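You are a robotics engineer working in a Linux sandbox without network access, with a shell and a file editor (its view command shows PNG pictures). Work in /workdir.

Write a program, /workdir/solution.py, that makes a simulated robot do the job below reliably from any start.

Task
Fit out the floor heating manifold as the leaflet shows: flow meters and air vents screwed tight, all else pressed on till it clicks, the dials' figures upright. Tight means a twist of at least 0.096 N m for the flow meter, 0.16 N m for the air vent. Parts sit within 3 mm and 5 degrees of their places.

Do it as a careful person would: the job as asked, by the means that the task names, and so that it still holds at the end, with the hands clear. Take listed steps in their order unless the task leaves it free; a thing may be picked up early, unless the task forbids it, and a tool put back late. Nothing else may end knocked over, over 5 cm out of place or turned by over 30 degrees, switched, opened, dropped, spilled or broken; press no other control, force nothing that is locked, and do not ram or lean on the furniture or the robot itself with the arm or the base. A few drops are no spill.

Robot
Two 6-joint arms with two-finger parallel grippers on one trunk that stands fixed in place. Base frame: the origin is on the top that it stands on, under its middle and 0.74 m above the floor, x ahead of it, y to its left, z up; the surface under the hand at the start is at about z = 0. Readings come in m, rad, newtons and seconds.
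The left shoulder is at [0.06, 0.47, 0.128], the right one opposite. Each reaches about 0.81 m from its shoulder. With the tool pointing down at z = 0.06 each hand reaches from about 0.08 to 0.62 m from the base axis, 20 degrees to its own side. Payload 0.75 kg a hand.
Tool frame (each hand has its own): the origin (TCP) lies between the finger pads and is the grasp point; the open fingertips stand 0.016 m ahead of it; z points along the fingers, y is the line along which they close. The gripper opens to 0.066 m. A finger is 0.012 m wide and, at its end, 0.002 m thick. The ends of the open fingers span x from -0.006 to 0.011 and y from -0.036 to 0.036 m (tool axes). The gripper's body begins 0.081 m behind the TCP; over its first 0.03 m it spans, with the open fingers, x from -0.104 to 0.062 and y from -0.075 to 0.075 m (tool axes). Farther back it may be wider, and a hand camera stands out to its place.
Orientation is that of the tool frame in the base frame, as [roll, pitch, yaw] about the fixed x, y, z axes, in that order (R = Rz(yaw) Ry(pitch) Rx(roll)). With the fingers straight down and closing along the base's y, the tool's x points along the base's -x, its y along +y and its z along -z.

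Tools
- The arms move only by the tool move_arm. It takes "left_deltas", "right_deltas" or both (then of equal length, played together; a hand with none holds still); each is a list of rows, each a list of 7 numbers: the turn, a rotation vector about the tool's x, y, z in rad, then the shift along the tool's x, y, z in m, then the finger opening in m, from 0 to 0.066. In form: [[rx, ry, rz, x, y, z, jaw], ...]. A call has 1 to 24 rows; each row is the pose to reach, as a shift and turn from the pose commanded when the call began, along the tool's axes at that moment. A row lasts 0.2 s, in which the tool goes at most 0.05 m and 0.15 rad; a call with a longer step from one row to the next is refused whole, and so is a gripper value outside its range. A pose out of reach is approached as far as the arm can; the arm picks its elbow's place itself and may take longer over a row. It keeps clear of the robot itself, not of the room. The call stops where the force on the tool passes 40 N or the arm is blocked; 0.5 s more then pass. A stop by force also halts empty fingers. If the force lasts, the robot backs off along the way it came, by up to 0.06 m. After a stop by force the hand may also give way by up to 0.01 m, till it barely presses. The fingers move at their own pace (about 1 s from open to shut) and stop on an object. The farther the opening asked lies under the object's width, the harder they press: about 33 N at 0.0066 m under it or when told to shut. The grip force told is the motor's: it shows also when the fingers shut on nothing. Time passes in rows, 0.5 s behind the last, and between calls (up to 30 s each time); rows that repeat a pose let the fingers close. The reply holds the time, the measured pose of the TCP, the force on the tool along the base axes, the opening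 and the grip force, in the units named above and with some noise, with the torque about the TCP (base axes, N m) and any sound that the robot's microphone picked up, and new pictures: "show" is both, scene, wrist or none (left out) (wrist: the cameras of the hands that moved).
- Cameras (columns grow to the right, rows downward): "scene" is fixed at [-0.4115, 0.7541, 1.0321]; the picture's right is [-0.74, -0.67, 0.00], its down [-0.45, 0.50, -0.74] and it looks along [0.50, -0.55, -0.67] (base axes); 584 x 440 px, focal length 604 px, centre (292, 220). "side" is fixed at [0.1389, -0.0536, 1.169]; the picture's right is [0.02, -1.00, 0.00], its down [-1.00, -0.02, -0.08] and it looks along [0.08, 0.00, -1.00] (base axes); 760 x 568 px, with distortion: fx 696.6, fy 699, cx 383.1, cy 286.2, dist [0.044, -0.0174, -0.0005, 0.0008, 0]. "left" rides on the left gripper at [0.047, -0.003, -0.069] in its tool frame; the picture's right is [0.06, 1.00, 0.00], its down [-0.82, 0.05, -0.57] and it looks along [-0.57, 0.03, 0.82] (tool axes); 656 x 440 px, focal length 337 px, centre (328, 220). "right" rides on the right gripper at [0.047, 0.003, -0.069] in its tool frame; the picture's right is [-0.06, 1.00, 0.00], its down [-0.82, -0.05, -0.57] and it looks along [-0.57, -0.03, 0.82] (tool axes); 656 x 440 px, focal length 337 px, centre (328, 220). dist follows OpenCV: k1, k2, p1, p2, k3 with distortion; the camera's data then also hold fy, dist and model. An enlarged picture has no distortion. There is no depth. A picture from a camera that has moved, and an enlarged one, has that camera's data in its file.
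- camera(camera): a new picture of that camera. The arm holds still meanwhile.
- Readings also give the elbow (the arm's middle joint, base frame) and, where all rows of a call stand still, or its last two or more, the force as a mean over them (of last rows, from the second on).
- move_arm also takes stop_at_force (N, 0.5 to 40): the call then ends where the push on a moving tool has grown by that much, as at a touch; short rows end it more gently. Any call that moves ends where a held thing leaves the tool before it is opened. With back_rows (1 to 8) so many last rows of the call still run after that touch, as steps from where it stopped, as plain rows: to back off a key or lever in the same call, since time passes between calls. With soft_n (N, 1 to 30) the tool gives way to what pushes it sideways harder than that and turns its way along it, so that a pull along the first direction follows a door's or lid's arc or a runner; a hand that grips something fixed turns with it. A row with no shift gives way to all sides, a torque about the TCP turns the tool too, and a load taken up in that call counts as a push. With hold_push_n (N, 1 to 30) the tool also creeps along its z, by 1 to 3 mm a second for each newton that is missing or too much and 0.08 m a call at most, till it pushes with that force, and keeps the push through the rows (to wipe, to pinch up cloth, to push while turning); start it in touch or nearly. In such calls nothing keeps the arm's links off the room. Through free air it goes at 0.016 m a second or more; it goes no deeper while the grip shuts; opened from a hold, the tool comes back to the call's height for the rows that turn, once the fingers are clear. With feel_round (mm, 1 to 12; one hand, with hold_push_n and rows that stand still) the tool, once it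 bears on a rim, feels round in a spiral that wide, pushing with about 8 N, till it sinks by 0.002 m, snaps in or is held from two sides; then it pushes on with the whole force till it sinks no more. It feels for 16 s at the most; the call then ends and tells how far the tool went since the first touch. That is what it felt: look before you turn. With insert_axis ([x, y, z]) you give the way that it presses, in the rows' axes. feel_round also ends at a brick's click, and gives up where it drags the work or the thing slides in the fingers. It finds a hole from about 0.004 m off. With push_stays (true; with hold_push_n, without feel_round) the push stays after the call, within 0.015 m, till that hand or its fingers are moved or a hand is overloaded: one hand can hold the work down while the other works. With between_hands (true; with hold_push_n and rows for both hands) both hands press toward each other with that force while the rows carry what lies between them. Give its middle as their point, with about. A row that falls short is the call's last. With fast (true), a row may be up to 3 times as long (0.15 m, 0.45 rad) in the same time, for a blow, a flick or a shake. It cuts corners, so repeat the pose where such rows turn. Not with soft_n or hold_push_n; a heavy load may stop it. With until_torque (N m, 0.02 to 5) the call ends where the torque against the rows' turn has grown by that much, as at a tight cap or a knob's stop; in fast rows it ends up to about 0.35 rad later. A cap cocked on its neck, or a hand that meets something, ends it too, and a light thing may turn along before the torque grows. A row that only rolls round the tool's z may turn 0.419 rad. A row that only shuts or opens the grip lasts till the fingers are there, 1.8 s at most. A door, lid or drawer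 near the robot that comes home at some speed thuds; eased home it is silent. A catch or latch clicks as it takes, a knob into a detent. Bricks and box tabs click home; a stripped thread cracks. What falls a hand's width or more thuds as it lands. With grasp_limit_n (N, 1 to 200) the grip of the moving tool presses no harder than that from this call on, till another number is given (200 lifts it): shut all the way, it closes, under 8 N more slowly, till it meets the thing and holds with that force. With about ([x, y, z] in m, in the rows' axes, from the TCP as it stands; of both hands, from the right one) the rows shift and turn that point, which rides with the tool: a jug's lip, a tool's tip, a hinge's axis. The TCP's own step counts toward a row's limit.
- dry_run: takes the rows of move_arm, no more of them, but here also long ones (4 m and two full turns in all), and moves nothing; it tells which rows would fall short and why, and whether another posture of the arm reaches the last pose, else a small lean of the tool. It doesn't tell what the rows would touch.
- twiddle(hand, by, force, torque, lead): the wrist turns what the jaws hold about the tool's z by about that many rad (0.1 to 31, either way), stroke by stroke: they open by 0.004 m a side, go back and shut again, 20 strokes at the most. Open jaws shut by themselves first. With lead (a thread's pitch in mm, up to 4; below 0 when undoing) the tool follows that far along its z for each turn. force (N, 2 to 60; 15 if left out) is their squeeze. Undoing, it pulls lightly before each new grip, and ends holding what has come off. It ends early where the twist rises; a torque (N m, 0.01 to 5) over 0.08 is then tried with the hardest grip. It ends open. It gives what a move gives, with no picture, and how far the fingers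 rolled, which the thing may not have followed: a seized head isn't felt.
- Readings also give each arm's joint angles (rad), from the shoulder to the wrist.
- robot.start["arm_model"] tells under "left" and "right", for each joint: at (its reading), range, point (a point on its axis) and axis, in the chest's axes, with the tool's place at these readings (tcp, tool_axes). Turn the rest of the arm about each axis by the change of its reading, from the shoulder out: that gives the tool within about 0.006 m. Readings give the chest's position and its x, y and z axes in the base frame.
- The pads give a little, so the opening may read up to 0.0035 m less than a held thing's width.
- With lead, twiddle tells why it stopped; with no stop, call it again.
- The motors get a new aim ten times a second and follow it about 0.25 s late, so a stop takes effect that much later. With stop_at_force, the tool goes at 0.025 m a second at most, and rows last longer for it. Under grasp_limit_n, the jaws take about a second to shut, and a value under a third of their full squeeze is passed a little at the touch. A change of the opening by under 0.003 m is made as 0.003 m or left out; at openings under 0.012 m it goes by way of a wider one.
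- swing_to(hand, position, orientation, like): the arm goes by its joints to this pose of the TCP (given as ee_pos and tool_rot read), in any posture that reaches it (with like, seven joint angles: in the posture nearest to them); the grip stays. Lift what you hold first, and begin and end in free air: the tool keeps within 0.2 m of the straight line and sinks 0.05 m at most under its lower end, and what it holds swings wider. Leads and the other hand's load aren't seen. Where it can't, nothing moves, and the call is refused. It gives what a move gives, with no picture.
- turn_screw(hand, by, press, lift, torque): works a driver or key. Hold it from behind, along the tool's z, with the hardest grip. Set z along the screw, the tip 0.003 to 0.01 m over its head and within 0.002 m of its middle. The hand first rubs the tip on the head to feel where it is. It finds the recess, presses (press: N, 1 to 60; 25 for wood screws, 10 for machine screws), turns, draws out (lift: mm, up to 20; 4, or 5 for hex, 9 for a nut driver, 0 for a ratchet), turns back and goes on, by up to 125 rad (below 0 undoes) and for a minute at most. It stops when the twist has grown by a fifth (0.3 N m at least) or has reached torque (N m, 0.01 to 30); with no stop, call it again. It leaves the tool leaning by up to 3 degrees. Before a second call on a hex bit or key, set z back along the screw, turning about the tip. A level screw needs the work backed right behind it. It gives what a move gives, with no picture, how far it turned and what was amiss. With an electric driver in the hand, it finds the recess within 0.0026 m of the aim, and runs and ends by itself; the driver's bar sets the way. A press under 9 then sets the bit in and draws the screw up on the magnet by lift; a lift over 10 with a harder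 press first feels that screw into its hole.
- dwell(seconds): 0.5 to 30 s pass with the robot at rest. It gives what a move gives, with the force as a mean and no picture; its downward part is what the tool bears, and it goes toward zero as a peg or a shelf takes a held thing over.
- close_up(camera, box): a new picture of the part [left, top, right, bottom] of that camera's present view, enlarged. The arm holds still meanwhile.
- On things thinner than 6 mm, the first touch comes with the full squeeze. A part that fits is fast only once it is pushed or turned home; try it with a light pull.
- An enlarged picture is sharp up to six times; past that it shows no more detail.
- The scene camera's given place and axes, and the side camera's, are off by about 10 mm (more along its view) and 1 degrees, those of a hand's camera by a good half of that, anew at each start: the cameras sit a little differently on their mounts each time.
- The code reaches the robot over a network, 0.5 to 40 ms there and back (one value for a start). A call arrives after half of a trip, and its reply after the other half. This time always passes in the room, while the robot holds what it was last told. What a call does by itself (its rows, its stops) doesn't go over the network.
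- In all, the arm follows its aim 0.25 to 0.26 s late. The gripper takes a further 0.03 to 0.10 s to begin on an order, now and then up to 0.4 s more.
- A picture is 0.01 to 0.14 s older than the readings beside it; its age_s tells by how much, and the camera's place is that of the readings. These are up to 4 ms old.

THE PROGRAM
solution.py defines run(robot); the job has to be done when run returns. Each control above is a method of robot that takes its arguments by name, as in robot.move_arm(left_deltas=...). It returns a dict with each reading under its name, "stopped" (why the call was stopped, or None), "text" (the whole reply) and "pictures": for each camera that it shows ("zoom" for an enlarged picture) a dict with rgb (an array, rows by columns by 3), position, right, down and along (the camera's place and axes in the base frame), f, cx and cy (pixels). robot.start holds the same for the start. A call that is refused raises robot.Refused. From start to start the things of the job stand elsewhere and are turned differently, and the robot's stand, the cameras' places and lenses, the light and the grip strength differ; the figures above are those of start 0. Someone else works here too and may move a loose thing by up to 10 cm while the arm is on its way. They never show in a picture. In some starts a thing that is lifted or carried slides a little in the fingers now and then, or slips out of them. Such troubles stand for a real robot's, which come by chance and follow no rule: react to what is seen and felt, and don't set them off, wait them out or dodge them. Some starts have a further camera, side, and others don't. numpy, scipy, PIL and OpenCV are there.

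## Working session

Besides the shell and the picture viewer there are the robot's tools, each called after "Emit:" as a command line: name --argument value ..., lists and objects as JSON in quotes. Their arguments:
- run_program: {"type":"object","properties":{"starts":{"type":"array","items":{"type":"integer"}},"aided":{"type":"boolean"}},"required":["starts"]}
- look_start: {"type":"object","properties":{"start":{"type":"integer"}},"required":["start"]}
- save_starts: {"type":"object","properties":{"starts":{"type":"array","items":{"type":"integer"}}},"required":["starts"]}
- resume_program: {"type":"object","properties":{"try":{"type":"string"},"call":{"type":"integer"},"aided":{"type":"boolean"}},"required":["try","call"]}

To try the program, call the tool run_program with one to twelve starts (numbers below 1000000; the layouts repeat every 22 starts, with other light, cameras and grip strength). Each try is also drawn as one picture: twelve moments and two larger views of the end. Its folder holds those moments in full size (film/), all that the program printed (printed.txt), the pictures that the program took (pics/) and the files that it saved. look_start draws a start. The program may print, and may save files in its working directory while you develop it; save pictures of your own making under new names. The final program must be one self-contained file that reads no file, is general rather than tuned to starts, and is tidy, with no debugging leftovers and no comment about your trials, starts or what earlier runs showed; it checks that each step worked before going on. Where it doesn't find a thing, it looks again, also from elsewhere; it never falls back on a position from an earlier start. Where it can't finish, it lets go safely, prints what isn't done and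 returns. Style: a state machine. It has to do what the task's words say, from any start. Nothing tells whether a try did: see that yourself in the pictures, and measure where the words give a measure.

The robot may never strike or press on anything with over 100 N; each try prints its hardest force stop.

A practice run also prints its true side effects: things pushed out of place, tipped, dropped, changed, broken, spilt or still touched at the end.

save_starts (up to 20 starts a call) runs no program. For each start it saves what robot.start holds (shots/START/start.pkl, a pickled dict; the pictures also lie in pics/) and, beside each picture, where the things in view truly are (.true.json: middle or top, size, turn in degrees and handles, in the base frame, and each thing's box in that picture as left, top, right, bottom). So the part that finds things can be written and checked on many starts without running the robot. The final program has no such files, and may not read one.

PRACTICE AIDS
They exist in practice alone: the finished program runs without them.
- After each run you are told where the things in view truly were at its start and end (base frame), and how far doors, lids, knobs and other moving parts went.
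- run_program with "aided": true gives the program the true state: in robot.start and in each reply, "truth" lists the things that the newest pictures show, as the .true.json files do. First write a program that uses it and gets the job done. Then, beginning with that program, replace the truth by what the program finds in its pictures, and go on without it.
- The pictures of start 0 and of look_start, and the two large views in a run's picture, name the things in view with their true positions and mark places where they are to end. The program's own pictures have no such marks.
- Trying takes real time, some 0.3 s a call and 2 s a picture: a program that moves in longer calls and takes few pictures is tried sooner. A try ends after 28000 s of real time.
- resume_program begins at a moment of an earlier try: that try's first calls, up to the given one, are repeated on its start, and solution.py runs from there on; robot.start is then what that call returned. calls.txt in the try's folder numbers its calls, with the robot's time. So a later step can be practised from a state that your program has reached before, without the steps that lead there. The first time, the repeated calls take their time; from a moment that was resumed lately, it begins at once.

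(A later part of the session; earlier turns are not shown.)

```bash
cd /workdir; cat src/g_arm.py src/h_room.py
```

```text
# ---------------------------------------------------------------- moving an arm

COMPLIANCE = np.array([2.2, 2.2, 2.2, 13, 8, 20]) * 1e-3  # rad per N m
REST = np.array([0.0, -0.3, 1.6, 0, 1.85, 0])


class Mishap(Exception):
    """A move that could not be made, or that did not end as it should."""


def joint_lag(hand, q, way):
    """How far the command has to lead each joint against sag and friction, moving this way (-1 to 1)."""
    upper, fore, tool = links(hand, q)
    wrist = fore(FOREARM * Z)
    masses = ((0.8, (upper.p + fore.p) / 2), (0.7, (fore.p + wrist) / 2), (1.0, wrist + tool.R @ [-0.01, 0, 0.07]))
    joints = ((upper.p, Z, 0), (upper.p, upper.R[:, 1], 0), (fore.p, fore.R[:, 1], 1), (wrist, fore.axis, 2),
              (wrist, fore.R @ about_z(q[3])[:, 1], 2), (wrist, tool.axis, 2))
    load = np.array([sum(9.8 * mass * (axis[1] * (centre - point)[0] - axis[0] * (centre - point)[1])
                         for mass, centre in masses[first:]) for point, axis, first in joints])
    friction = 1e-3 * (np.array([1.8, 2.8, 3, 3.5, 4.3, 4]) + 1.5 * np.abs(load))
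    return way * friction - COMPLIANCE * load - np.array([0, 0.0021, 0, 0, 0, 0])


class Arm:
    """One arm, moved by its joints so that their friction and give can be allowed for."""

    def __init__(self, robot, hand, calibration):
        self.robot, self.hand, self.calibration = robot, hand, calibration
        self.grip, self.clicked = JAW_OPEN, False
        self.take(robot.start)
        self.aim, self.in_step = self.q + joint_lag(hand, self.q, 0), False

    def take(self, reply):
        self.q = read_joints(reply, self.hand)
        self.jaw = reply[f"{self.hand}_opening"]
        self.force = np.array(reply[f"{self.hand}_ft_force"])
        self.twist = -np.array(reply[f"{self.hand}_ft_torque"]) @ read_pose(reply, self.hand).axis
        self.clicked |= any(line.startswith("heard") and "snap" in line for line in reply.get("text", "").splitlines())

    @property
    def tool(self):
        return self.calibration.tool(self.hand, self.q)

    @property
    def at_rest(self):
        return np.abs(self.q - REST)[:3].max() < 0.2

    def holds(self, kind):
        return abs(self.jaw - kind.width + 2 * MM) < 5.5 * MM

    def solids(self, q):
        upper, fore, tool = (self.calibration.bench().inv @ link for link in links(self.hand, q))
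        return (placed([box(-45, 100, -45, 45, 0, 340)], upper) + placed([post(0, 0, 48, 0, 340)], fore)
                + placed([box(-125, 63, -76, 76, -200, -70), box(-26, 31, -60, 60, -70, 16)], tool))

    def joints(self, pose):
        return self.calibration.joints(self.hand, pose)

    def reach(self, pose, near):
        q = self.joints(pose)
        if q is None or np.abs(q - near).max() > 1:
            raise Mishap("a pose is out of reach")
        return q

    def command(self, control, **arguments):
        try:
            reply = control(**arguments)
        except self.robot.Refused as refusal:
            raise Mishap(f"refused: {refusal}") from None
        self.take(reply)
        if reply["stopped"]:
            self.aim, self.in_step = self.q, False
            raise Mishap(f"stopped: {reply['stopped']}")

    def swing(self, q):
        """Goes to a posture by an absolute command, after which the aim is known exactly."""
        aim = q + joint_lag(self.hand, q, np.tanh((q - self.q) / 0.02))
        pose = forward(self.hand, aim)
        self.command(self.robot.swing_to, hand=self.hand, position=pose.p.tolist(),
                     orientation=Rotation.from_matrix(pose.R).as_euler("xyz").tolist(),
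                     like=np.insert(aim * joint_signs(self.hand), 2, 0).tolist())
        self.aim, self.in_step = aim, True

    def send(self, aims, **options):
        """Plays these joint aims, a row each."""
        for batch in np.array_split(np.array(aims), math.ceil(len(aims) / 24)):
            start = forward(self.hand, self.aim).inv
            steps = [start @ forward(self.hand, aim) for aim in batch]
            rows = np.array([[*turn_vector(step.R), *step.p, self.grip] for step in steps])
            self.command(self.robot.move_arm, **{f"{self.hand}_deltas": rows.tolist()}, **options)
            self.aim = batch[-1]
            if np.abs(self.aim - self.q).max() > 0.15:
                self.aim, self.in_step = self.q, False
                raise Mishap("the arm fell short")

    def play(self, aims, step, spin=0.135):
        """Passes through these aims in rows of about this step and spin."""
        way = np.array([self.aim, *aims])
        way = np.concatenate([way[:1]] + [np.linspace(a, b, 2 + int(np.abs(b - a).max() / 0.1))[1:]
                                          for a, b in zip(way, way[1:])])
        poses = [forward(self.hand, aim) for aim in way]
        twists = np.array([a.twist_to(b) for a, b in zip(poses, poses[1:])])
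        rows = np.max([norm(twists[:, :3]) / spin, norm(twists[:, 3:]) / step,
                       np.abs(np.diff(way[:, :5], axis=0)).max(1) / 0.17], 0)
        rows = np.r_[0, np.cumsum(rows + 1e-6)]
        moments = np.linspace(0, rows[-1], 1 + math.ceil(rows[-1]))[1:]
        aims = np.array([np.interp(moments, rows, joint) for joint in way.T]).T
        self.send(aims, **({"fast": True} if spin > 0.15 else {}))

    def follow(self, path, step=0.045, spin=0.135, way=0, lead=0):
        """Moves through these postures. way: how the joints that stay still are to lean on their friction."""
        aims, before = [], self.q
        for q in path:
            way = np.clip(way + (q - before) / 0.004, -1, 1)
            lag = joint_lag(self.hand, q, way) + lead
            aims += [before + lag, q + lag]
            before = q
        self.play(aims, step, spin)

    def bearing_down(self, point, force):
        """The way and the lead with which the hand presses straight down through a point with about this force."""
        slopes = jacobian(lambda angles: self.calibration.tool(self.hand, angles), self.q)
        sinking = np.linalg.solve(slopes, np.r_[0, 0, 0, -3 * MM * Z])
        wrench = np.r_[np.cross(point - self.tool.p, -force * Z), -force * Z]
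        return {"way": np.clip(sinking / 0.004, -1, 1), "lead": COMPLIANCE * (slopes.T @ wrench)}

    def line(self, goal, step=0.02, within=None):
        """Moves the tool straight to a pose, and then corrects it till it is within so much of it."""
        start, path = self.tool, [self.q]
        count = 1 + int(norm(goal.p - start.p) / 0.015 + norm(start.twist_to(goal)[:3]) / 0.15)
        for k in range(count):
            path.append(self.reach(start.toward(goal, (k + 1) / count), path[-1]))
        self.follow(path[1:], step)
        for _ in range(4 if within else 0):
            if norm((goal.p - self.tool.p) * (1, 1, 0.4)) > within:
                self.nudge(path[-1])

    def nudge(self, q):
        """A small correction: joints that have to turn back first take up their friction."""
        need, lag = q - self.q, self.aim - self.q
        edge = joint_lag(self.hand, q, 0.85 * np.sign(need))
        self.play([np.where(np.abs(need) < 0.0012, self.aim, q + np.where(need * (edge - lag) > 0, edge, lag))], 0.03)

    def press(self, tool, point, force):
        q, bearing = self.reach(tool, self.q), self.bearing_down(point, force)
        self.play([q + joint_lag(self.hand, q, bearing["way"]) + bearing["lead"]], 3 * MM)

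    def relax(self):
        """Stops pressing."""
        self.play([self.q + joint_lag(self.hand, self.q, 0)], 0.03)

        self.grip = min(opening, JAW_OPEN)
        self.send([self.aim])


# ---------------------------------------------------------------- what is known of the room

@dataclass(eq=False)
class Seat:
    """A place on the manifold. The heights are those of the lower end of its part."""
    name: str
    kind: Kind
    spot: np.ndarray
    home: float          # when it is fitted
    entered: float       # when it rests in the seat, not yet pressed or screwed
    gate: float          # when it stands on the seat's rim
    mouth: float         # when it is just free of the seat
    torque: float = 0.0  # the twist that makes it tight, if it is screwed
    filled: bool = False
    done: bool = False
    tries: int = 0

    def at(self, height, spin=0.0):
        return Pose(self.spot + height * Z, about_z(spin))

    @property
    def part(self):
        return Part(self.kind, self.at(self.home if self.done else self.entered))


def leaflet_seats():
    """All seats, in the order of the leaflet's steps."""
    def seat(where, kind, x, y, home, travel, gate, mouth=None, torque=0.0):
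        heights = np.array([home, home + travel, gate, mouth or gate]) * MM
        return Seat(f"{kind.name} {where}", kind, np.array([x, y, 0]) * MM, *heights, torque)

    circuits = list(enumerate(CIRCUITS_Y, 1))
    bars = list(zip(("on the flow bar", "on the return bar"), BARS, (RED_DIAL, BLUE_DIAL)))
    return [*(seat(n, METER, FLOW_X, y, PORT_TOP - 9, 4, PORT_TOP, torque=0.096) for n, y in circuits),
            *(seat(n, COLLAR, FLOW_X, y, PORT_TOP, 2, PORT_TOP + 12, PORT_TOP + 53) for n, y in circuits),
            *(seat(bar, VENT, x, VENT_Y, level + VENT_RISE - 9, 4, level + VENT_RISE, torque=0.16)
              for bar, (x, level, _), _ in bars),
            *(seat(n, RING, RETURN_X, y, VALVE_SHOULDER, 2, VALVE_TOP) for n, y in circuits),
            *(seat(n, ACTUATOR, RETURN_X, y, VALVE_SHOULDER + 4, 2, VALVE_SHOULDER + 12) for n, y in circuits),
            *(seat(bar, kind, x, POCKET_Y, level + POCKET_RISE - 16, 2, level + POCKET_RISE)
              for bar, (x, level, _), kind in bars)]


class Room:
    """The arms, the seats, the loose parts and the part in the hand, all in the manifold's frame."""

    def __init__(self, robot):
        self.robot, self.calibration = robot, Calibration(robot.start)
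        self.arms = [Arm(robot, hand, self.calibration) for hand in HANDS]
        self.seats, self.loose = leaflet_seats(), []
        self.leaflet = Pose(0.2 * X)
        self.held = self.taken = None  # a part as last seen and as first seen, in the axes of the tool that holds it
        self.cells = np.array([(x, y, 0.015) for x in np.arange(-0.46, 0.48, 0.025) for y in np.arange(-0.8, 0.86, 0.025)])
        self.cells[Solids(BENCH_SOLIDS[:2]).gaps(self.cells).min(0) < 0, 2] += BLOCK_TOP * MM
        self.interest = np.zeros(len(self.cells))
        for arm in self.arms:
            self.sight_fingers(arm, robot.start["pictures"][arm.hand])

    def on_table(self, points):
        x, y, _ = np.moveaxis(self.calibration.bench()(points), -1, 0)
        return (x > -0.1) & (x < 0.74) & (y > -0.72) & (y < 0.56)

    @property
    def fixtures(self):
        return BENCH_SOLIDS + placed(ROOM_SOLIDS, self.calibration.bench().inv) + placed(LEAFLET_SOLIDS, self.leaflet)

    def standing(self, arm):
        """The solids that are no parts, as they are to this arm."""
        return self.fixtures + [solid for other in self.arms if other is not arm for solid in other.solids(other.q)]

    def part_solids(self, without=()):
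        return ([solid for seat in self.seats if seat.filled and seat not in without for solid in seat.part.solids]
                + [solid for part in self.loose if part not in without for solid in part.solids])

    def space(self, arm, *without):
        """The room for an arm to move in, without these parts and seats, the other arm being at rest."""
        resting = [solid for other in self.arms if other is not arm for solid in other.solids(REST)]
        return Space(arm, self.fixtures + resting + self.part_solids(without))

    def sight_fingers(self, arm, picture):
        """Finds how the camera sits on the hand from where it sees the fingers."""
        mount_at, pivot = functools.partial(self.calibration.mount, arm.hand), np.zeros(3)
        fit = View(picture, mount_at()).locate(finger_edges(arm.jaw).placed, Pose(), pivot,
                                               self.calibration.spread(mount_at, pivot), 60, scales=(0.9, 0.95, 1, 1.05, 1.1))
        if fit.share > 0.6:
            self.calibration.absorb(mount_at, pivot, fit)

    def look(self, arm):
        """A new view from this hand. What it shows of the manifold corrects the calibration."""
        picture = self.robot.camera(camera=arm.hand)["pictures"][arm.hand]
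        self.calibration.move_to(arm.hand, arm.q)
        camera_at = functools.partial(self.calibration.camera, arm.hand, arm.q)
        view = View(picture, camera_at())
        for hull in finger_hulls(arm.jaw):
            view.hide(arm.tool(hull), 3)
        fingers = view.hidden.copy()
        if self.held:
            view.hide((arm.tool @ self.held.pose)(self.held.kind.shape.hull), 8)
        pivot = view.camera(0.2 * Z)
        spread = self.calibration.spread(camera_at, pivot)
        reach = 3 * norm(spread[3:]).max() * view.f / 0.2
        edges_at = functools.partial(self.landmarks, arm, view.camera.p)
        if reach > 14:
            steps = (-1, 0, 1) if reach > 120 else (0,)
            starts = [Pose(np.array([x, y, 0]) * norm(spread[3:])) for x in steps for y in steps]
            fit = max((view.locate(edges_at, start, pivot, spread, min(reach, 140), turns=(-0.08, 0, 0.08),
                                   scales=(0.93, 1, 1.07), shrink=3) for start in starts), key=lambda fit: fit.worth)
        else:
            fit = view.fit(edges_at, Pose(), pivot, spread, (10, 3))
        view.anchored = fit.count > (300 if reach > 40 else 100) and fit.share > (0.72 if reach > 40 else 0.5)
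        if view.anchored:
            self.calibration.absorb(camera_at, pivot, fit)
        view.camera, view.hidden = camera_at(), fingers
        return view

    def landmarks(self, arm, eye, pose):
        """The edges of the manifold and of the parts fitted to it."""
        local = pose.inv(eye)
        edges = Edges.join([bench_edges(local), *(seat.kind.shape.edges(seat.part.pose, local, 2.5 * MM)
                                                  for seat in self.seats if seat.done)])
        return edges[~Solids(self.standing(arm) + self.part_solids()).covers(edges.point, local)].placed(pose)

    def finder(self, arm, view):
        return Finder(view, self.standing(arm) + self.part_solids(self.loose), self.on_table)

    def missing(self, kind):
        """How many parts of this kind are not accounted for."""
        return (kind.count - sum(seat.filled for seat in self.seats if seat.kind is kind)
                - sum(part.kind is kind for part in self.loose))

    def scan(self, arm, view):
        """Brings the list of loose parts up to date with a view."""
        finder = self.finder(arm, view)
        for part in sorted(self.loose, key=lambda part: norm(part.middle - finder.eye)):
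            in_sight = finder.colour_match(part)[0] * well_seen(part.middle, finder.eye)
            found = finder.again(part) if in_sight > 0.35 else None
            if found:
                finder.claim(found)
                if found.doubt < 1.5 * part.doubt or norm(found.middle - part.middle) > 12 * MM:
                    part.pose, part.doubt = found.pose, found.doubt
                part.merit = max(part.merit, found.merit)
            elif in_sight > 0.75 and norm(part.middle - finder.eye) < 0.4:
                self.lose(part)
        kinds = [kind for kind in KINDS if not all(seat.filled for seat in self.seats if seat.kind is kind)]
        for found in finder.new_parts(kinds):
            twins = [part for part in self.loose if norm((part.middle - found.middle)[:2]) < 16 * MM + part.doubt / 2]
            if all(found.doubt < twin.doubt for twin in twins):
                self.loose = [part for part in self.loose if part not in twins] + [found]
        seen = self.sees(view, finder.standing, self.cells)
        self.interest[seen] *= np.where(norm(self.cells[seen] - finder.eye) < 0.4, 0.03, 0.3)

    def lose(self, part):
        """Strikes a part off the list and marks the table round it as worth a look."""
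        self.loose = [other for other in self.loose if other is not part]
        self.wonder(part.middle)

    def wonder(self, point=None):
        """Makes the table near this point worth a look, or else all of it."""
        open_ground = self.on_table(self.cells) & (Solids(self.fixtures[2:]).gaps(self.cells).min(0) > 0.01)
        if point is None:
            x, y, z = self.calibration.bench()(self.cells).T
            worth = np.where((x > 0) & (y < 0.48) & (y > -0.63) & (z < BLOCK_TOP * MM), 1, 0.25)
        else:
            worth = 8 * np.exp(-(norm((self.cells - point)[:, :2]) / 0.11) ** 2)
        self.interest = np.maximum(self.interest, worth * open_ground)

    @staticmethod
    def sees(view, solids, points):
        """Which of these points a view shows well enough to find a part there."""
        seen = well_seen(points, view.camera.p)
        for shift in (X, -X, Y, -Y):
            seen &= view.shows(view.project(points + 0.018 * shift))
        seen[seen] = ~solids.covers(points[seen], view.camera.p)
        return seen

    def vantage(self, arms, centre, distance, points, weights):
        """The arm and the posture from which most of these weighted points can be seen, or None."""
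        best = (0, None, None)
        keep = (weights > 0.02 * weights.max()) & (norm(points - centre) < 0.4)
        for arm in arms:
            solids = Solids(self.fixtures + self.part_solids(self.loose))
            view = View(self.robot.start["pictures"][arm.hand], self.calibration.mount(arm.hand))
            for hull in finger_hulls(JAW_OPEN):
                view.hide(hull)

            def worth(camera):
                view.camera = camera
                return weights[keep] @ self.sees(view, solids, points[keep])

            value, q = self.space(arm).vantage(centre, distance, worth)
            value *= 0.7 if arm.at_rest else 1
            if value > best[0]:
                best = (value, arm, q)
        return best[1:] if best[0] else None

    def next_vantage(self):
        """Where to look next for loose parts."""
        while self.interest.max() > 0.01:
            near = norm(self.cells[:, None, :2] - self.cells[None, self.interest > 0.01, :2]) < 0.13
            centre = self.cells[((near @ self.interest[self.interest > 0.01]) * self.interest ** 0.25).argmax()]
            found = (self.vantage(self.arms, centre, 0.33, self.cells, self.interest)
                     or self.vantage(self.arms, centre, 0.22, self.cells, self.interest))
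            self.interest[norm(self.cells - centre) < 0.06] *= 0.4 if found else 0
            if found:
                return found
        return None

    def sight_held(self, arm, view):
        """Finds how the part lies in the fingers: as first seen, unless it has slid. Tells whether it was seen."""
        shape = self.held.kind.shape

        def locate(part, sizes, reach, **options):
            pose, spread = arm.tool @ part.pose, np.diag(np.r_[np.array(sizes[:3]) * DEG, np.array(sizes[3:]) * MM])
            return view.locate(lambda there: shape.edges(there, view.camera.p), pose, pose(shape.middle),
                               np.kron(np.eye(2), arm.tool.R) @ spread, reach, **options)

        sure = self.taken.doubt == 0
        fit = locate(self.taken, (0.4, 0.4, 0.4, 0.3, 0.3, 0.3) if sure else (0.7, 0.7, 0.7, 2, 0.6, 2), 4 if sure else 16)
        slid = locate(self.held, (1.5, 8, 1.5, 5, 0.8, 5), 50, turns=(-0.3, -0.15, 0, 0.15, 0.3), scales=(0.88, 1, 1.13))
        if slid.share > fit.share + (-0.02 if self.taken.doubt > 5 * MM else 0.13):
            fit, sure = slid, False
        if fit.share < 0.4:
            return False
        self.held.pose = arm.tool.inv @ fit.pose
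        if not sure:
            self.taken = Part(self.held.kind, self.held.pose)
        return True

    def sight_seated(self, arm, view, seat, height):
        """The pose of the part in a seat, expected at this height, or None if it is not seen there."""
        others = Solids(self.standing(arm) + self.part_solids([seat]))

        def edges_at(pose):
            edges = seat.kind.shape.edges(pose, view.camera.p)
            return edges[~others.covers(edges.point, view.camera.p)]

        spread = np.diag([2 * DEG, 2 * DEG, 0.01 * DEG, 0.6 * MM, 0.6 * MM, 3 * MM])
        fit = view.locate(edges_at, seat.at(height), seat.at(height).p, spread, 16)
        return fit.pose if fit.share > 0.45 else None
```

```bash
cd /workdir; cat src/i_choose.py src/f_plan.py
```

```text
# ---------------------------------------------------------------- choosing grips

def best_spin(rate, spins=SPINS):
    """The best rating and its spin. rate(spin, floor) may give up once it is under the floor."""
    best = (BEARABLE, None)
    for spin in spins:
        if (score := rate(spin, best[0])) > best[0]:
            best = (score, spin)
    return best


@dataclass
class Pick:
    arm: Arm
    part: Part
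    grip: Pose
    spin: float
    score: float

    @property
    def tool(self):
        return self.part.pose @ Pose(R=about_z(self.spin)) @ self.grip


class Chooser:
    """Chooses arms, parts, grips and seats for one kind of part, in the room as it is now."""

    def __init__(self, room, kind, spoilt=()):
        """spoilt: picks that have failed, and that are the last resort."""
        self.room, self.kind, self.spoilt = room, kind, spoilt
        self.seats = [seat for seat in room.seats if seat.kind is kind and not seat.filled]
        self.space = functools.cache(room.space)
        self.seat_for = functools.cache(self.seat_for)

    def rate_pick(self, arm, part, grip, spin, floor):
        tool = part.pose @ Pose(R=about_z(spin)) @ grip
        if tool.axis[2] > -0.5:
            return -math.inf
        failures = sum(pick.arm is arm and norm(pick.tool.p - tool.p) < 0.01 and norm(pick.tool.twist_to(tool)[:3]) < 0.4
                       for pick in self.spoilt)
        tools = [tool, backed(tool, STAND_OFF), tool.shifted(0.035 * Z)]
        return self.space(arm, part).rate(tools, self.kind.width + PLAY, floor) - 2 * MM * failures

    def rate_put(self, arm, seat, grip, spin, floor):
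        tools = [seat.at(height, spin) @ grip for height in (seat.home, seat.mouth + HOVER)]
        return self.space(arm).rate([*tools, backed(tools[0], STAND_OFF)], self.kind.width + PLAY, floor)

    def seat_for(self, arm, grip, spins=tuple(SPINS)):
        """The rating, spin and seat for a part in this grip. Far seats come first, as near parts would bar the way."""
        home = self.room.calibration.bench().inv(shoulder(arm.hand))
        best = (BEARABLE, None, None)
        for seat in sorted(self.seats, key=lambda seat: seat.tries - norm(seat.spot - home)):
            score, spin = best_spin(functools.partial(self.rate_put, arm, seat, grip), spins)
            if score > best[0]:
                best = (score, spin, seat)
            if best[0] > GOOD:
                break
        return best

    def candidates(self, parts):
        pairs = [(arm, part) for arm in self.room.arms for part in parts]
        bench = self.room.calibration.bench()
        distance = {pair: norm(bench(pair[1].middle) - shoulder(pair[0].hand)) for pair in pairs}
        return [(*pair, grip) for grip in self.kind.grips for pair in sorted(pairs, key=distance.get) if distance[pair] < 0.8]

    def direct(self, parts):
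        """The best pick from which a part goes straight to a seat, or None."""
        best = None
        for arm, part, grip in self.candidates(parts):
            def rate(spin, floor):
                score = self.rate_pick(arm, part, grip, spin, floor)
                if part.read and score > floor:
                    return min(score, self.seat_for(arm, grip, (spin,))[0])
                return score

            if self.seat_for(arm, grip)[0] > (best.score if best else BEARABLE):
                score, spin = best_spin(rate)
                score = min(score, self.seat_for(arm, grip)[0])
                if score > (best.score + 0.5 * MM if best else BEARABLE):
                    best = Pick(arm, part, grip, spin, score)
                if score > GOOD:
                    break
        return best

    def by_way_of_table(self, parts):
        """The best pick from which a part can be laid down where a direct pick gets it, or None."""
        picks = []
        for arm, part, grip in self.candidates(parts):
            score, spin = best_spin(functools.partial(self.rate_pick, arm, part, grip))
            if spin is not None:
                picks.append(Pick(arm, part, grip, spin, score))
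            if sum(pick.score > GOOD for pick in picks) >= 4:
                break
        picks.sort(key=lambda pick: -min(pick.score, GOOD))
        return next((pick for pick in picks[:8] if self.stage(pick.arm, pick.grip, pick.part)), None)

    def choose(self):
        parts = sorted((part for part in self.room.loose if part.kind is self.kind), key=lambda part: -part.merit)
        parts = parts[:len(parts) + self.room.missing(self.kind)]
        direct = self.direct(parts)
        if direct and direct.score > 0:
            return direct
        relay = self.by_way_of_table(parts)
        return relay if relay and (not direct or relay.score > direct.score + 2 * MM) else direct

    def free_spots(self, *without):
        """Open places on the table, those that both arms reach best first."""
        cells = self.room.cells[self.room.on_table(self.room.cells)]
        gaps = Solids(self.room.fixtures + self.room.part_solids(without)).gaps(cells).min(0)
        base = self.room.calibration.bench()(cells)
        cost = np.max([norm(base - shoulder(hand)) for hand in HANDS], 0) - 2 * np.minimum(gaps, 0.07)
        spots = []
        for k in np.argsort(cost):
            if gaps[k] > 0.04 and base[k, 0] > 0.05 and all(norm(cells[k] - spot) > 0.06 for spot in spots):
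                spots.append(cells[k])
                yield cells[k]

    def stage(self, arm, grip, part=None, anywhere=False):
        """Where to lay down a part in this grip so that a direct pick gets it: that part and the tool's pose, or None."""
        space, kind, tested = self.space(arm, part), self.kind, 0
        for spot in itertools.islice(self.free_spots(part), 40 if anywhere else 8):
            for tilt, lift in itertools.product(kind.rests[:2], (1 * MM, 6 * MM)):
                for bearing in np.arange(0, 360, 45 if tilt else 360) * DEG:
                    laid = kind.at_rest(spot, tilt, bearing)

                    def tool_at(spin):
                        return laid.pose.shifted(lift * Z) @ Pose(R=about_z(spin)) @ grip

                    def rate(spin, floor):
                        tool = tool_at(spin)
                        if tool.axis[2] > -0.4:
                            return -math.inf
                        return space.rate([tool, backed(tool, STAND_OFF), tool.shifted(0.035 * Z)], kind.width + PLAY, floor)

                    score, spin = best_spin(rate)
                    if score > 0:
                        onward = None if anywhere else self.direct([laid])
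                        if anywhere or onward and onward.score > (GOOD if tested < 8 else 0):
                            return laid, tool_at(spin)
                        if (tested := tested + 1) > 24:
                            return None
        return None


# ---------------------------------------------------------------- keeping clear

def skin(x0, x1, y0, y1, z0, z1, step=16):
    """Points about a step apart on the faces of a box, from sizes in mm."""
    axes = [np.linspace(a, b, 2 + int((b - a) / step)) for a, b in ((x0, x1), (y0, y1), (z0, z1))]
    points = np.stack(np.meshgrid(*axes), -1).reshape(-1, 3)
    return points[((points == (x0, y0, z0)) | (points == (x1, y1, z1))).any(1)] * MM


def finger_probes():
    """Points on the finger at +y when the grip is shut, and the room that each of them needs."""
    sections = np.array([[-68, -20, 22, 6, 27], [-52, -26, 31, 5.5, 27], [-30, -17, 20, 3.5, 20.3],
                         [0, -8, 13, 0.5, 7.2], [15.5, -5, 10, 0, 2.3]])
    points = []
    for z in (15.5, 11, 6, 0, -7, -15, -24, -34, -44, -54, -66):
        x0, x1, y0, y1 = (np.interp(z, sections[:, 0], column) for column in sections[:, 1:].T)
        points += [(x, y, z) for x in np.linspace(x0, x1, 4) for y in (y0, y1)]
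    points = np.array(points) * MM
    return points, np.clip(-points[:, 2] * 0.05, 0, 3 * MM)


FINGER_PROBES, FINGER_ROOM = finger_probes()
BODY_PROBES = np.concatenate([skin(-22, 25, -76, 76, -102, -75), skin(26, 63, -10, 10, -98, -71),
                              skin(-125, -62, -25, 25, -138, -92, 22), skin(-55, -30, -20, 20, -110, -86, 30)])


AMPLE, GOOD, BEARABLE = 6 * MM, 2 * MM, -4 * MM  # ratings of a pose
STAND_OFF, HOVER, PLAY = 45 * MM, 10 * MM, 8 * MM
SPINS = np.arange(36) * 10 * DEG


def backed(tool, distance):
    return tool.shifted(-distance * tool.axis)


@dataclass
class Strokes:
    """The poses and postures, one of the spins apart, through which a hand turns a screwed part."""
    arm: "Arm"
    tools: tuple
    postures: tuple
    lean: float

    @property
    def angle(self):
        return max(0, len(self.tools) - 1) * SPINS[1]

    @property
    def value(self):
        return self.angle / (1 + 0.6 * abs(self.lean) * self.angle)

    @property
    def path(self):
        """The postures less the first. An upright hand only rolls."""
        path = np.array(self.postures) - self.postures[0]
        return path if self.lean else path * np.eye(6)[5]

    @property
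    def spin(self):
        return 0.135 if self.lean else 0.35


class Space:
    """The room as it is for one arm at one moment: what that arm reaches and what it keeps clear of."""

    def __init__(self, arm, solids):
        self.arm, self.solids = arm, Solids(solids)

    def posture(self, tool, spare=0.0):
        """The joint readings for this pose of the tool, or None if the arm has not that much to spare there."""
        q = self.arm.joints(tool)
        margin = np.array([0, 0, 0.5, 0, 0, 0]) + spare
        if q is None or (q < JOINT_RANGE[0] + margin).any() or (q > JOINT_RANGE[1] - spare).any():
            return None
        return q

    def nearest_posture(self, tool):
        """The same for this pose, drawn toward the shoulder as far as needed."""
        inward = unit((self.arm.calibration.bench().inv(shoulder(self.arm.hand)) - tool.p) * (1, 1, 0))
        postures = (self.posture(tool.shifted(step * 0.015 * inward), 0.05) for step in range(12))
        return next((q for q in postures if q is not None), None)

    def clearance(self, q, jaw, enough, load=None):
        """The room round arm, hand and the balls (points in tool axes, radii) that stand for a held part.

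        Room over the table counts fourfold, as its height is known best.
        """
        _, fore, tool = (self.arm.calibration.bench().inv @ link for link in
                         links(self.arm.hand, q + self.arm.calibration.offsets(self.arm.hand)))
        finger = FINGER_PROBES + jaw / 2 * Y
        limbs = np.r_[fore(np.outer(np.linspace(0, FOREARM, 7), Z)), tool(np.outer((-0.135, -0.165), Z))]
        groups = [(tool(np.r_[finger, finger * (1, -1, 1)]), np.r_[FINGER_ROOM, FINGER_ROOM]),
                  (tool(BODY_PROBES), 4 * MM), (limbs, 48 * MM)]
        if load is not None:
            groups.append((tool(load[0]), load[1]))
        least = enough
        for points, radii in groups:
            over_table = (points[:, 2] - radii).min()
            least = self.solids.clearance(points, radii, min(least, 4 * over_table))
            if least < -6 * MM:
                break
        return least

    def rate(self, tools, jaw, floor=-math.inf):
        """How good it is to pass through these poses: the least clearance, less a little for an awkward posture."""
        postures = [self.posture(tool, 0.09) for tool in tools]
        if any(q is None or np.abs(q - postures[0]).max() > 1.2 for q in postures):
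            return -math.inf
        q = postures[0]
        awkward = MM * (0.5 * abs(q[3]) + 0.15 * abs(q[5]) + 4 * max(0, 0.95 - q[2]) + 4 * max(0, 0.6 - q[4])
                        + 8 * abs(tools[0].R[2, 1]))
        least = AMPLE
        for q in postures:
            if least - awkward > floor:
                least = self.clearance(q, jaw, least)
        return least - awkward

    def strokes(self, point, jaw):
        """The best clockwise stroke about the upright through a point: a long one, with little lean."""
        best = Strokes(self.arm, [], [], 0)
        for lean in np.array([0, 12, -12, 22, -22, 32, -32, 42]) * DEG:
            grip = Pose(R=DOWN @ about_y(lean)) @ Pose(-6 * MM * Z)
            ring, run = [], []
            for spin in SPINS:
                tool = Pose(point, about_z(-spin)) @ grip
                q = self.posture(tool, 0.1)
                clear = q is not None and self.posture(backed(tool, STAND_OFF), 0.05) is not None
                ring.append((tool, q) if clear and self.clearance(q, jaw, 3 * MM) > 2 * MM else None)
            for stop in ring * 2:
                run = [] if not stop else run + [stop] if run and np.abs(stop[1] - run[-1][1]).max() < 0.6 else [stop]
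                if len(run) > 3 and (strokes := Strokes(self.arm, *zip(*run), lean)).value > best.value:
                    best = strokes
            if best.angle > np.pi:
                break
        return best

    def vantage(self, centre, distance, worth):
        """The posture, among those that aim the camera at the centre, whose view is worth most, and that worth."""
        mount, best = self.arm.calibration.mount(self.arm.hand), (0, None)
        for yaw in np.arange(12) * np.pi / 6:
            for tilt in np.array([17, 0, -18, 35]) * DEG:
                R = about_z(yaw) @ DOWN @ about_y(tilt)
                tool = Pose(centre - R @ mount(distance * unit(np.array([0, -0.3, 1]))), R)
                q = self.posture(tool, 0.1)
                if q is not None and tool.p[2] > 0.1:
                    effort = 1 + 0.06 * np.abs(q - self.arm.q).sum()
                    value = worth(tool @ mount) / effort
                    if value > best[0] and self.clearance(q, JAW_OPEN, 0.02) >= 0.02:
                        best = (value, q)
        return best

    def raised(self, q, height):
        tool = self.arm.calibration.tool(self.arm.hand, q)
        if tool.p[2] < height - 0.01:
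            for inward in (0, 0.02, 0.05, 0.09):
                higher = self.posture(tool.shifted((height - tool.p[2]) * Z - inward * heading(q[0])))
                if higher is not None and np.abs(higher - q).max() < 1.2:
                    return [higher]
        return []

    def route(self, goal, jaw, load=None):
        """Postures through which the arm gets to the goal, or None if it finds no clear way."""
        start, room = self.arm.q, 20 * MM
        ends = [(forward(self.arm.hand, q).p, self.clearance(q, jaw, room, load)) for q in (start, goal)]
        folded = [np.array([q[0], -0.3, 1.6, 0, 1.6, q[5]]) for q in (start, goal)]
        best, best_lack, lowest = None, 6 * MM, 0.12 if norm(ends[0][0] - ends[1][0]) > 0.05 else 0
        for height, middle in ((lowest, []), (0.2, []), (0.26, []), (0.32, []), (0.26, folded), (0, folded)):
            path = [*self.raised(start, height), *middle, *self.raised(goal, height), goal]
            lack = 0
            for q in dense([start, *path], 0.035):
                place = forward(self.arm.hand, q).p
                needed = min(room, *(there + 0.15 * norm(place - end) - 1 * MM for end, there in ends))
                lack = max(lack, needed - self.clearance(q, jaw, needed, load))
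                if lack >= best_lack:
                    break
            if lack == 0:
                return path
            if lack < best_lack:
                best, best_lack = path, lack
        return best


def dense(path, step):
    """Postures along a path, no more than a step apart in any of the long joints, or thrice that in the wrist."""
    weights = np.array([1, 1, 1, 0.4, 0.4, 0.3])
    return np.concatenate([np.linspace(a, b, 2 + int((np.abs(b - a) * weights).max() / step))[1:]
                           for a, b in zip(path, path[1:])])
```

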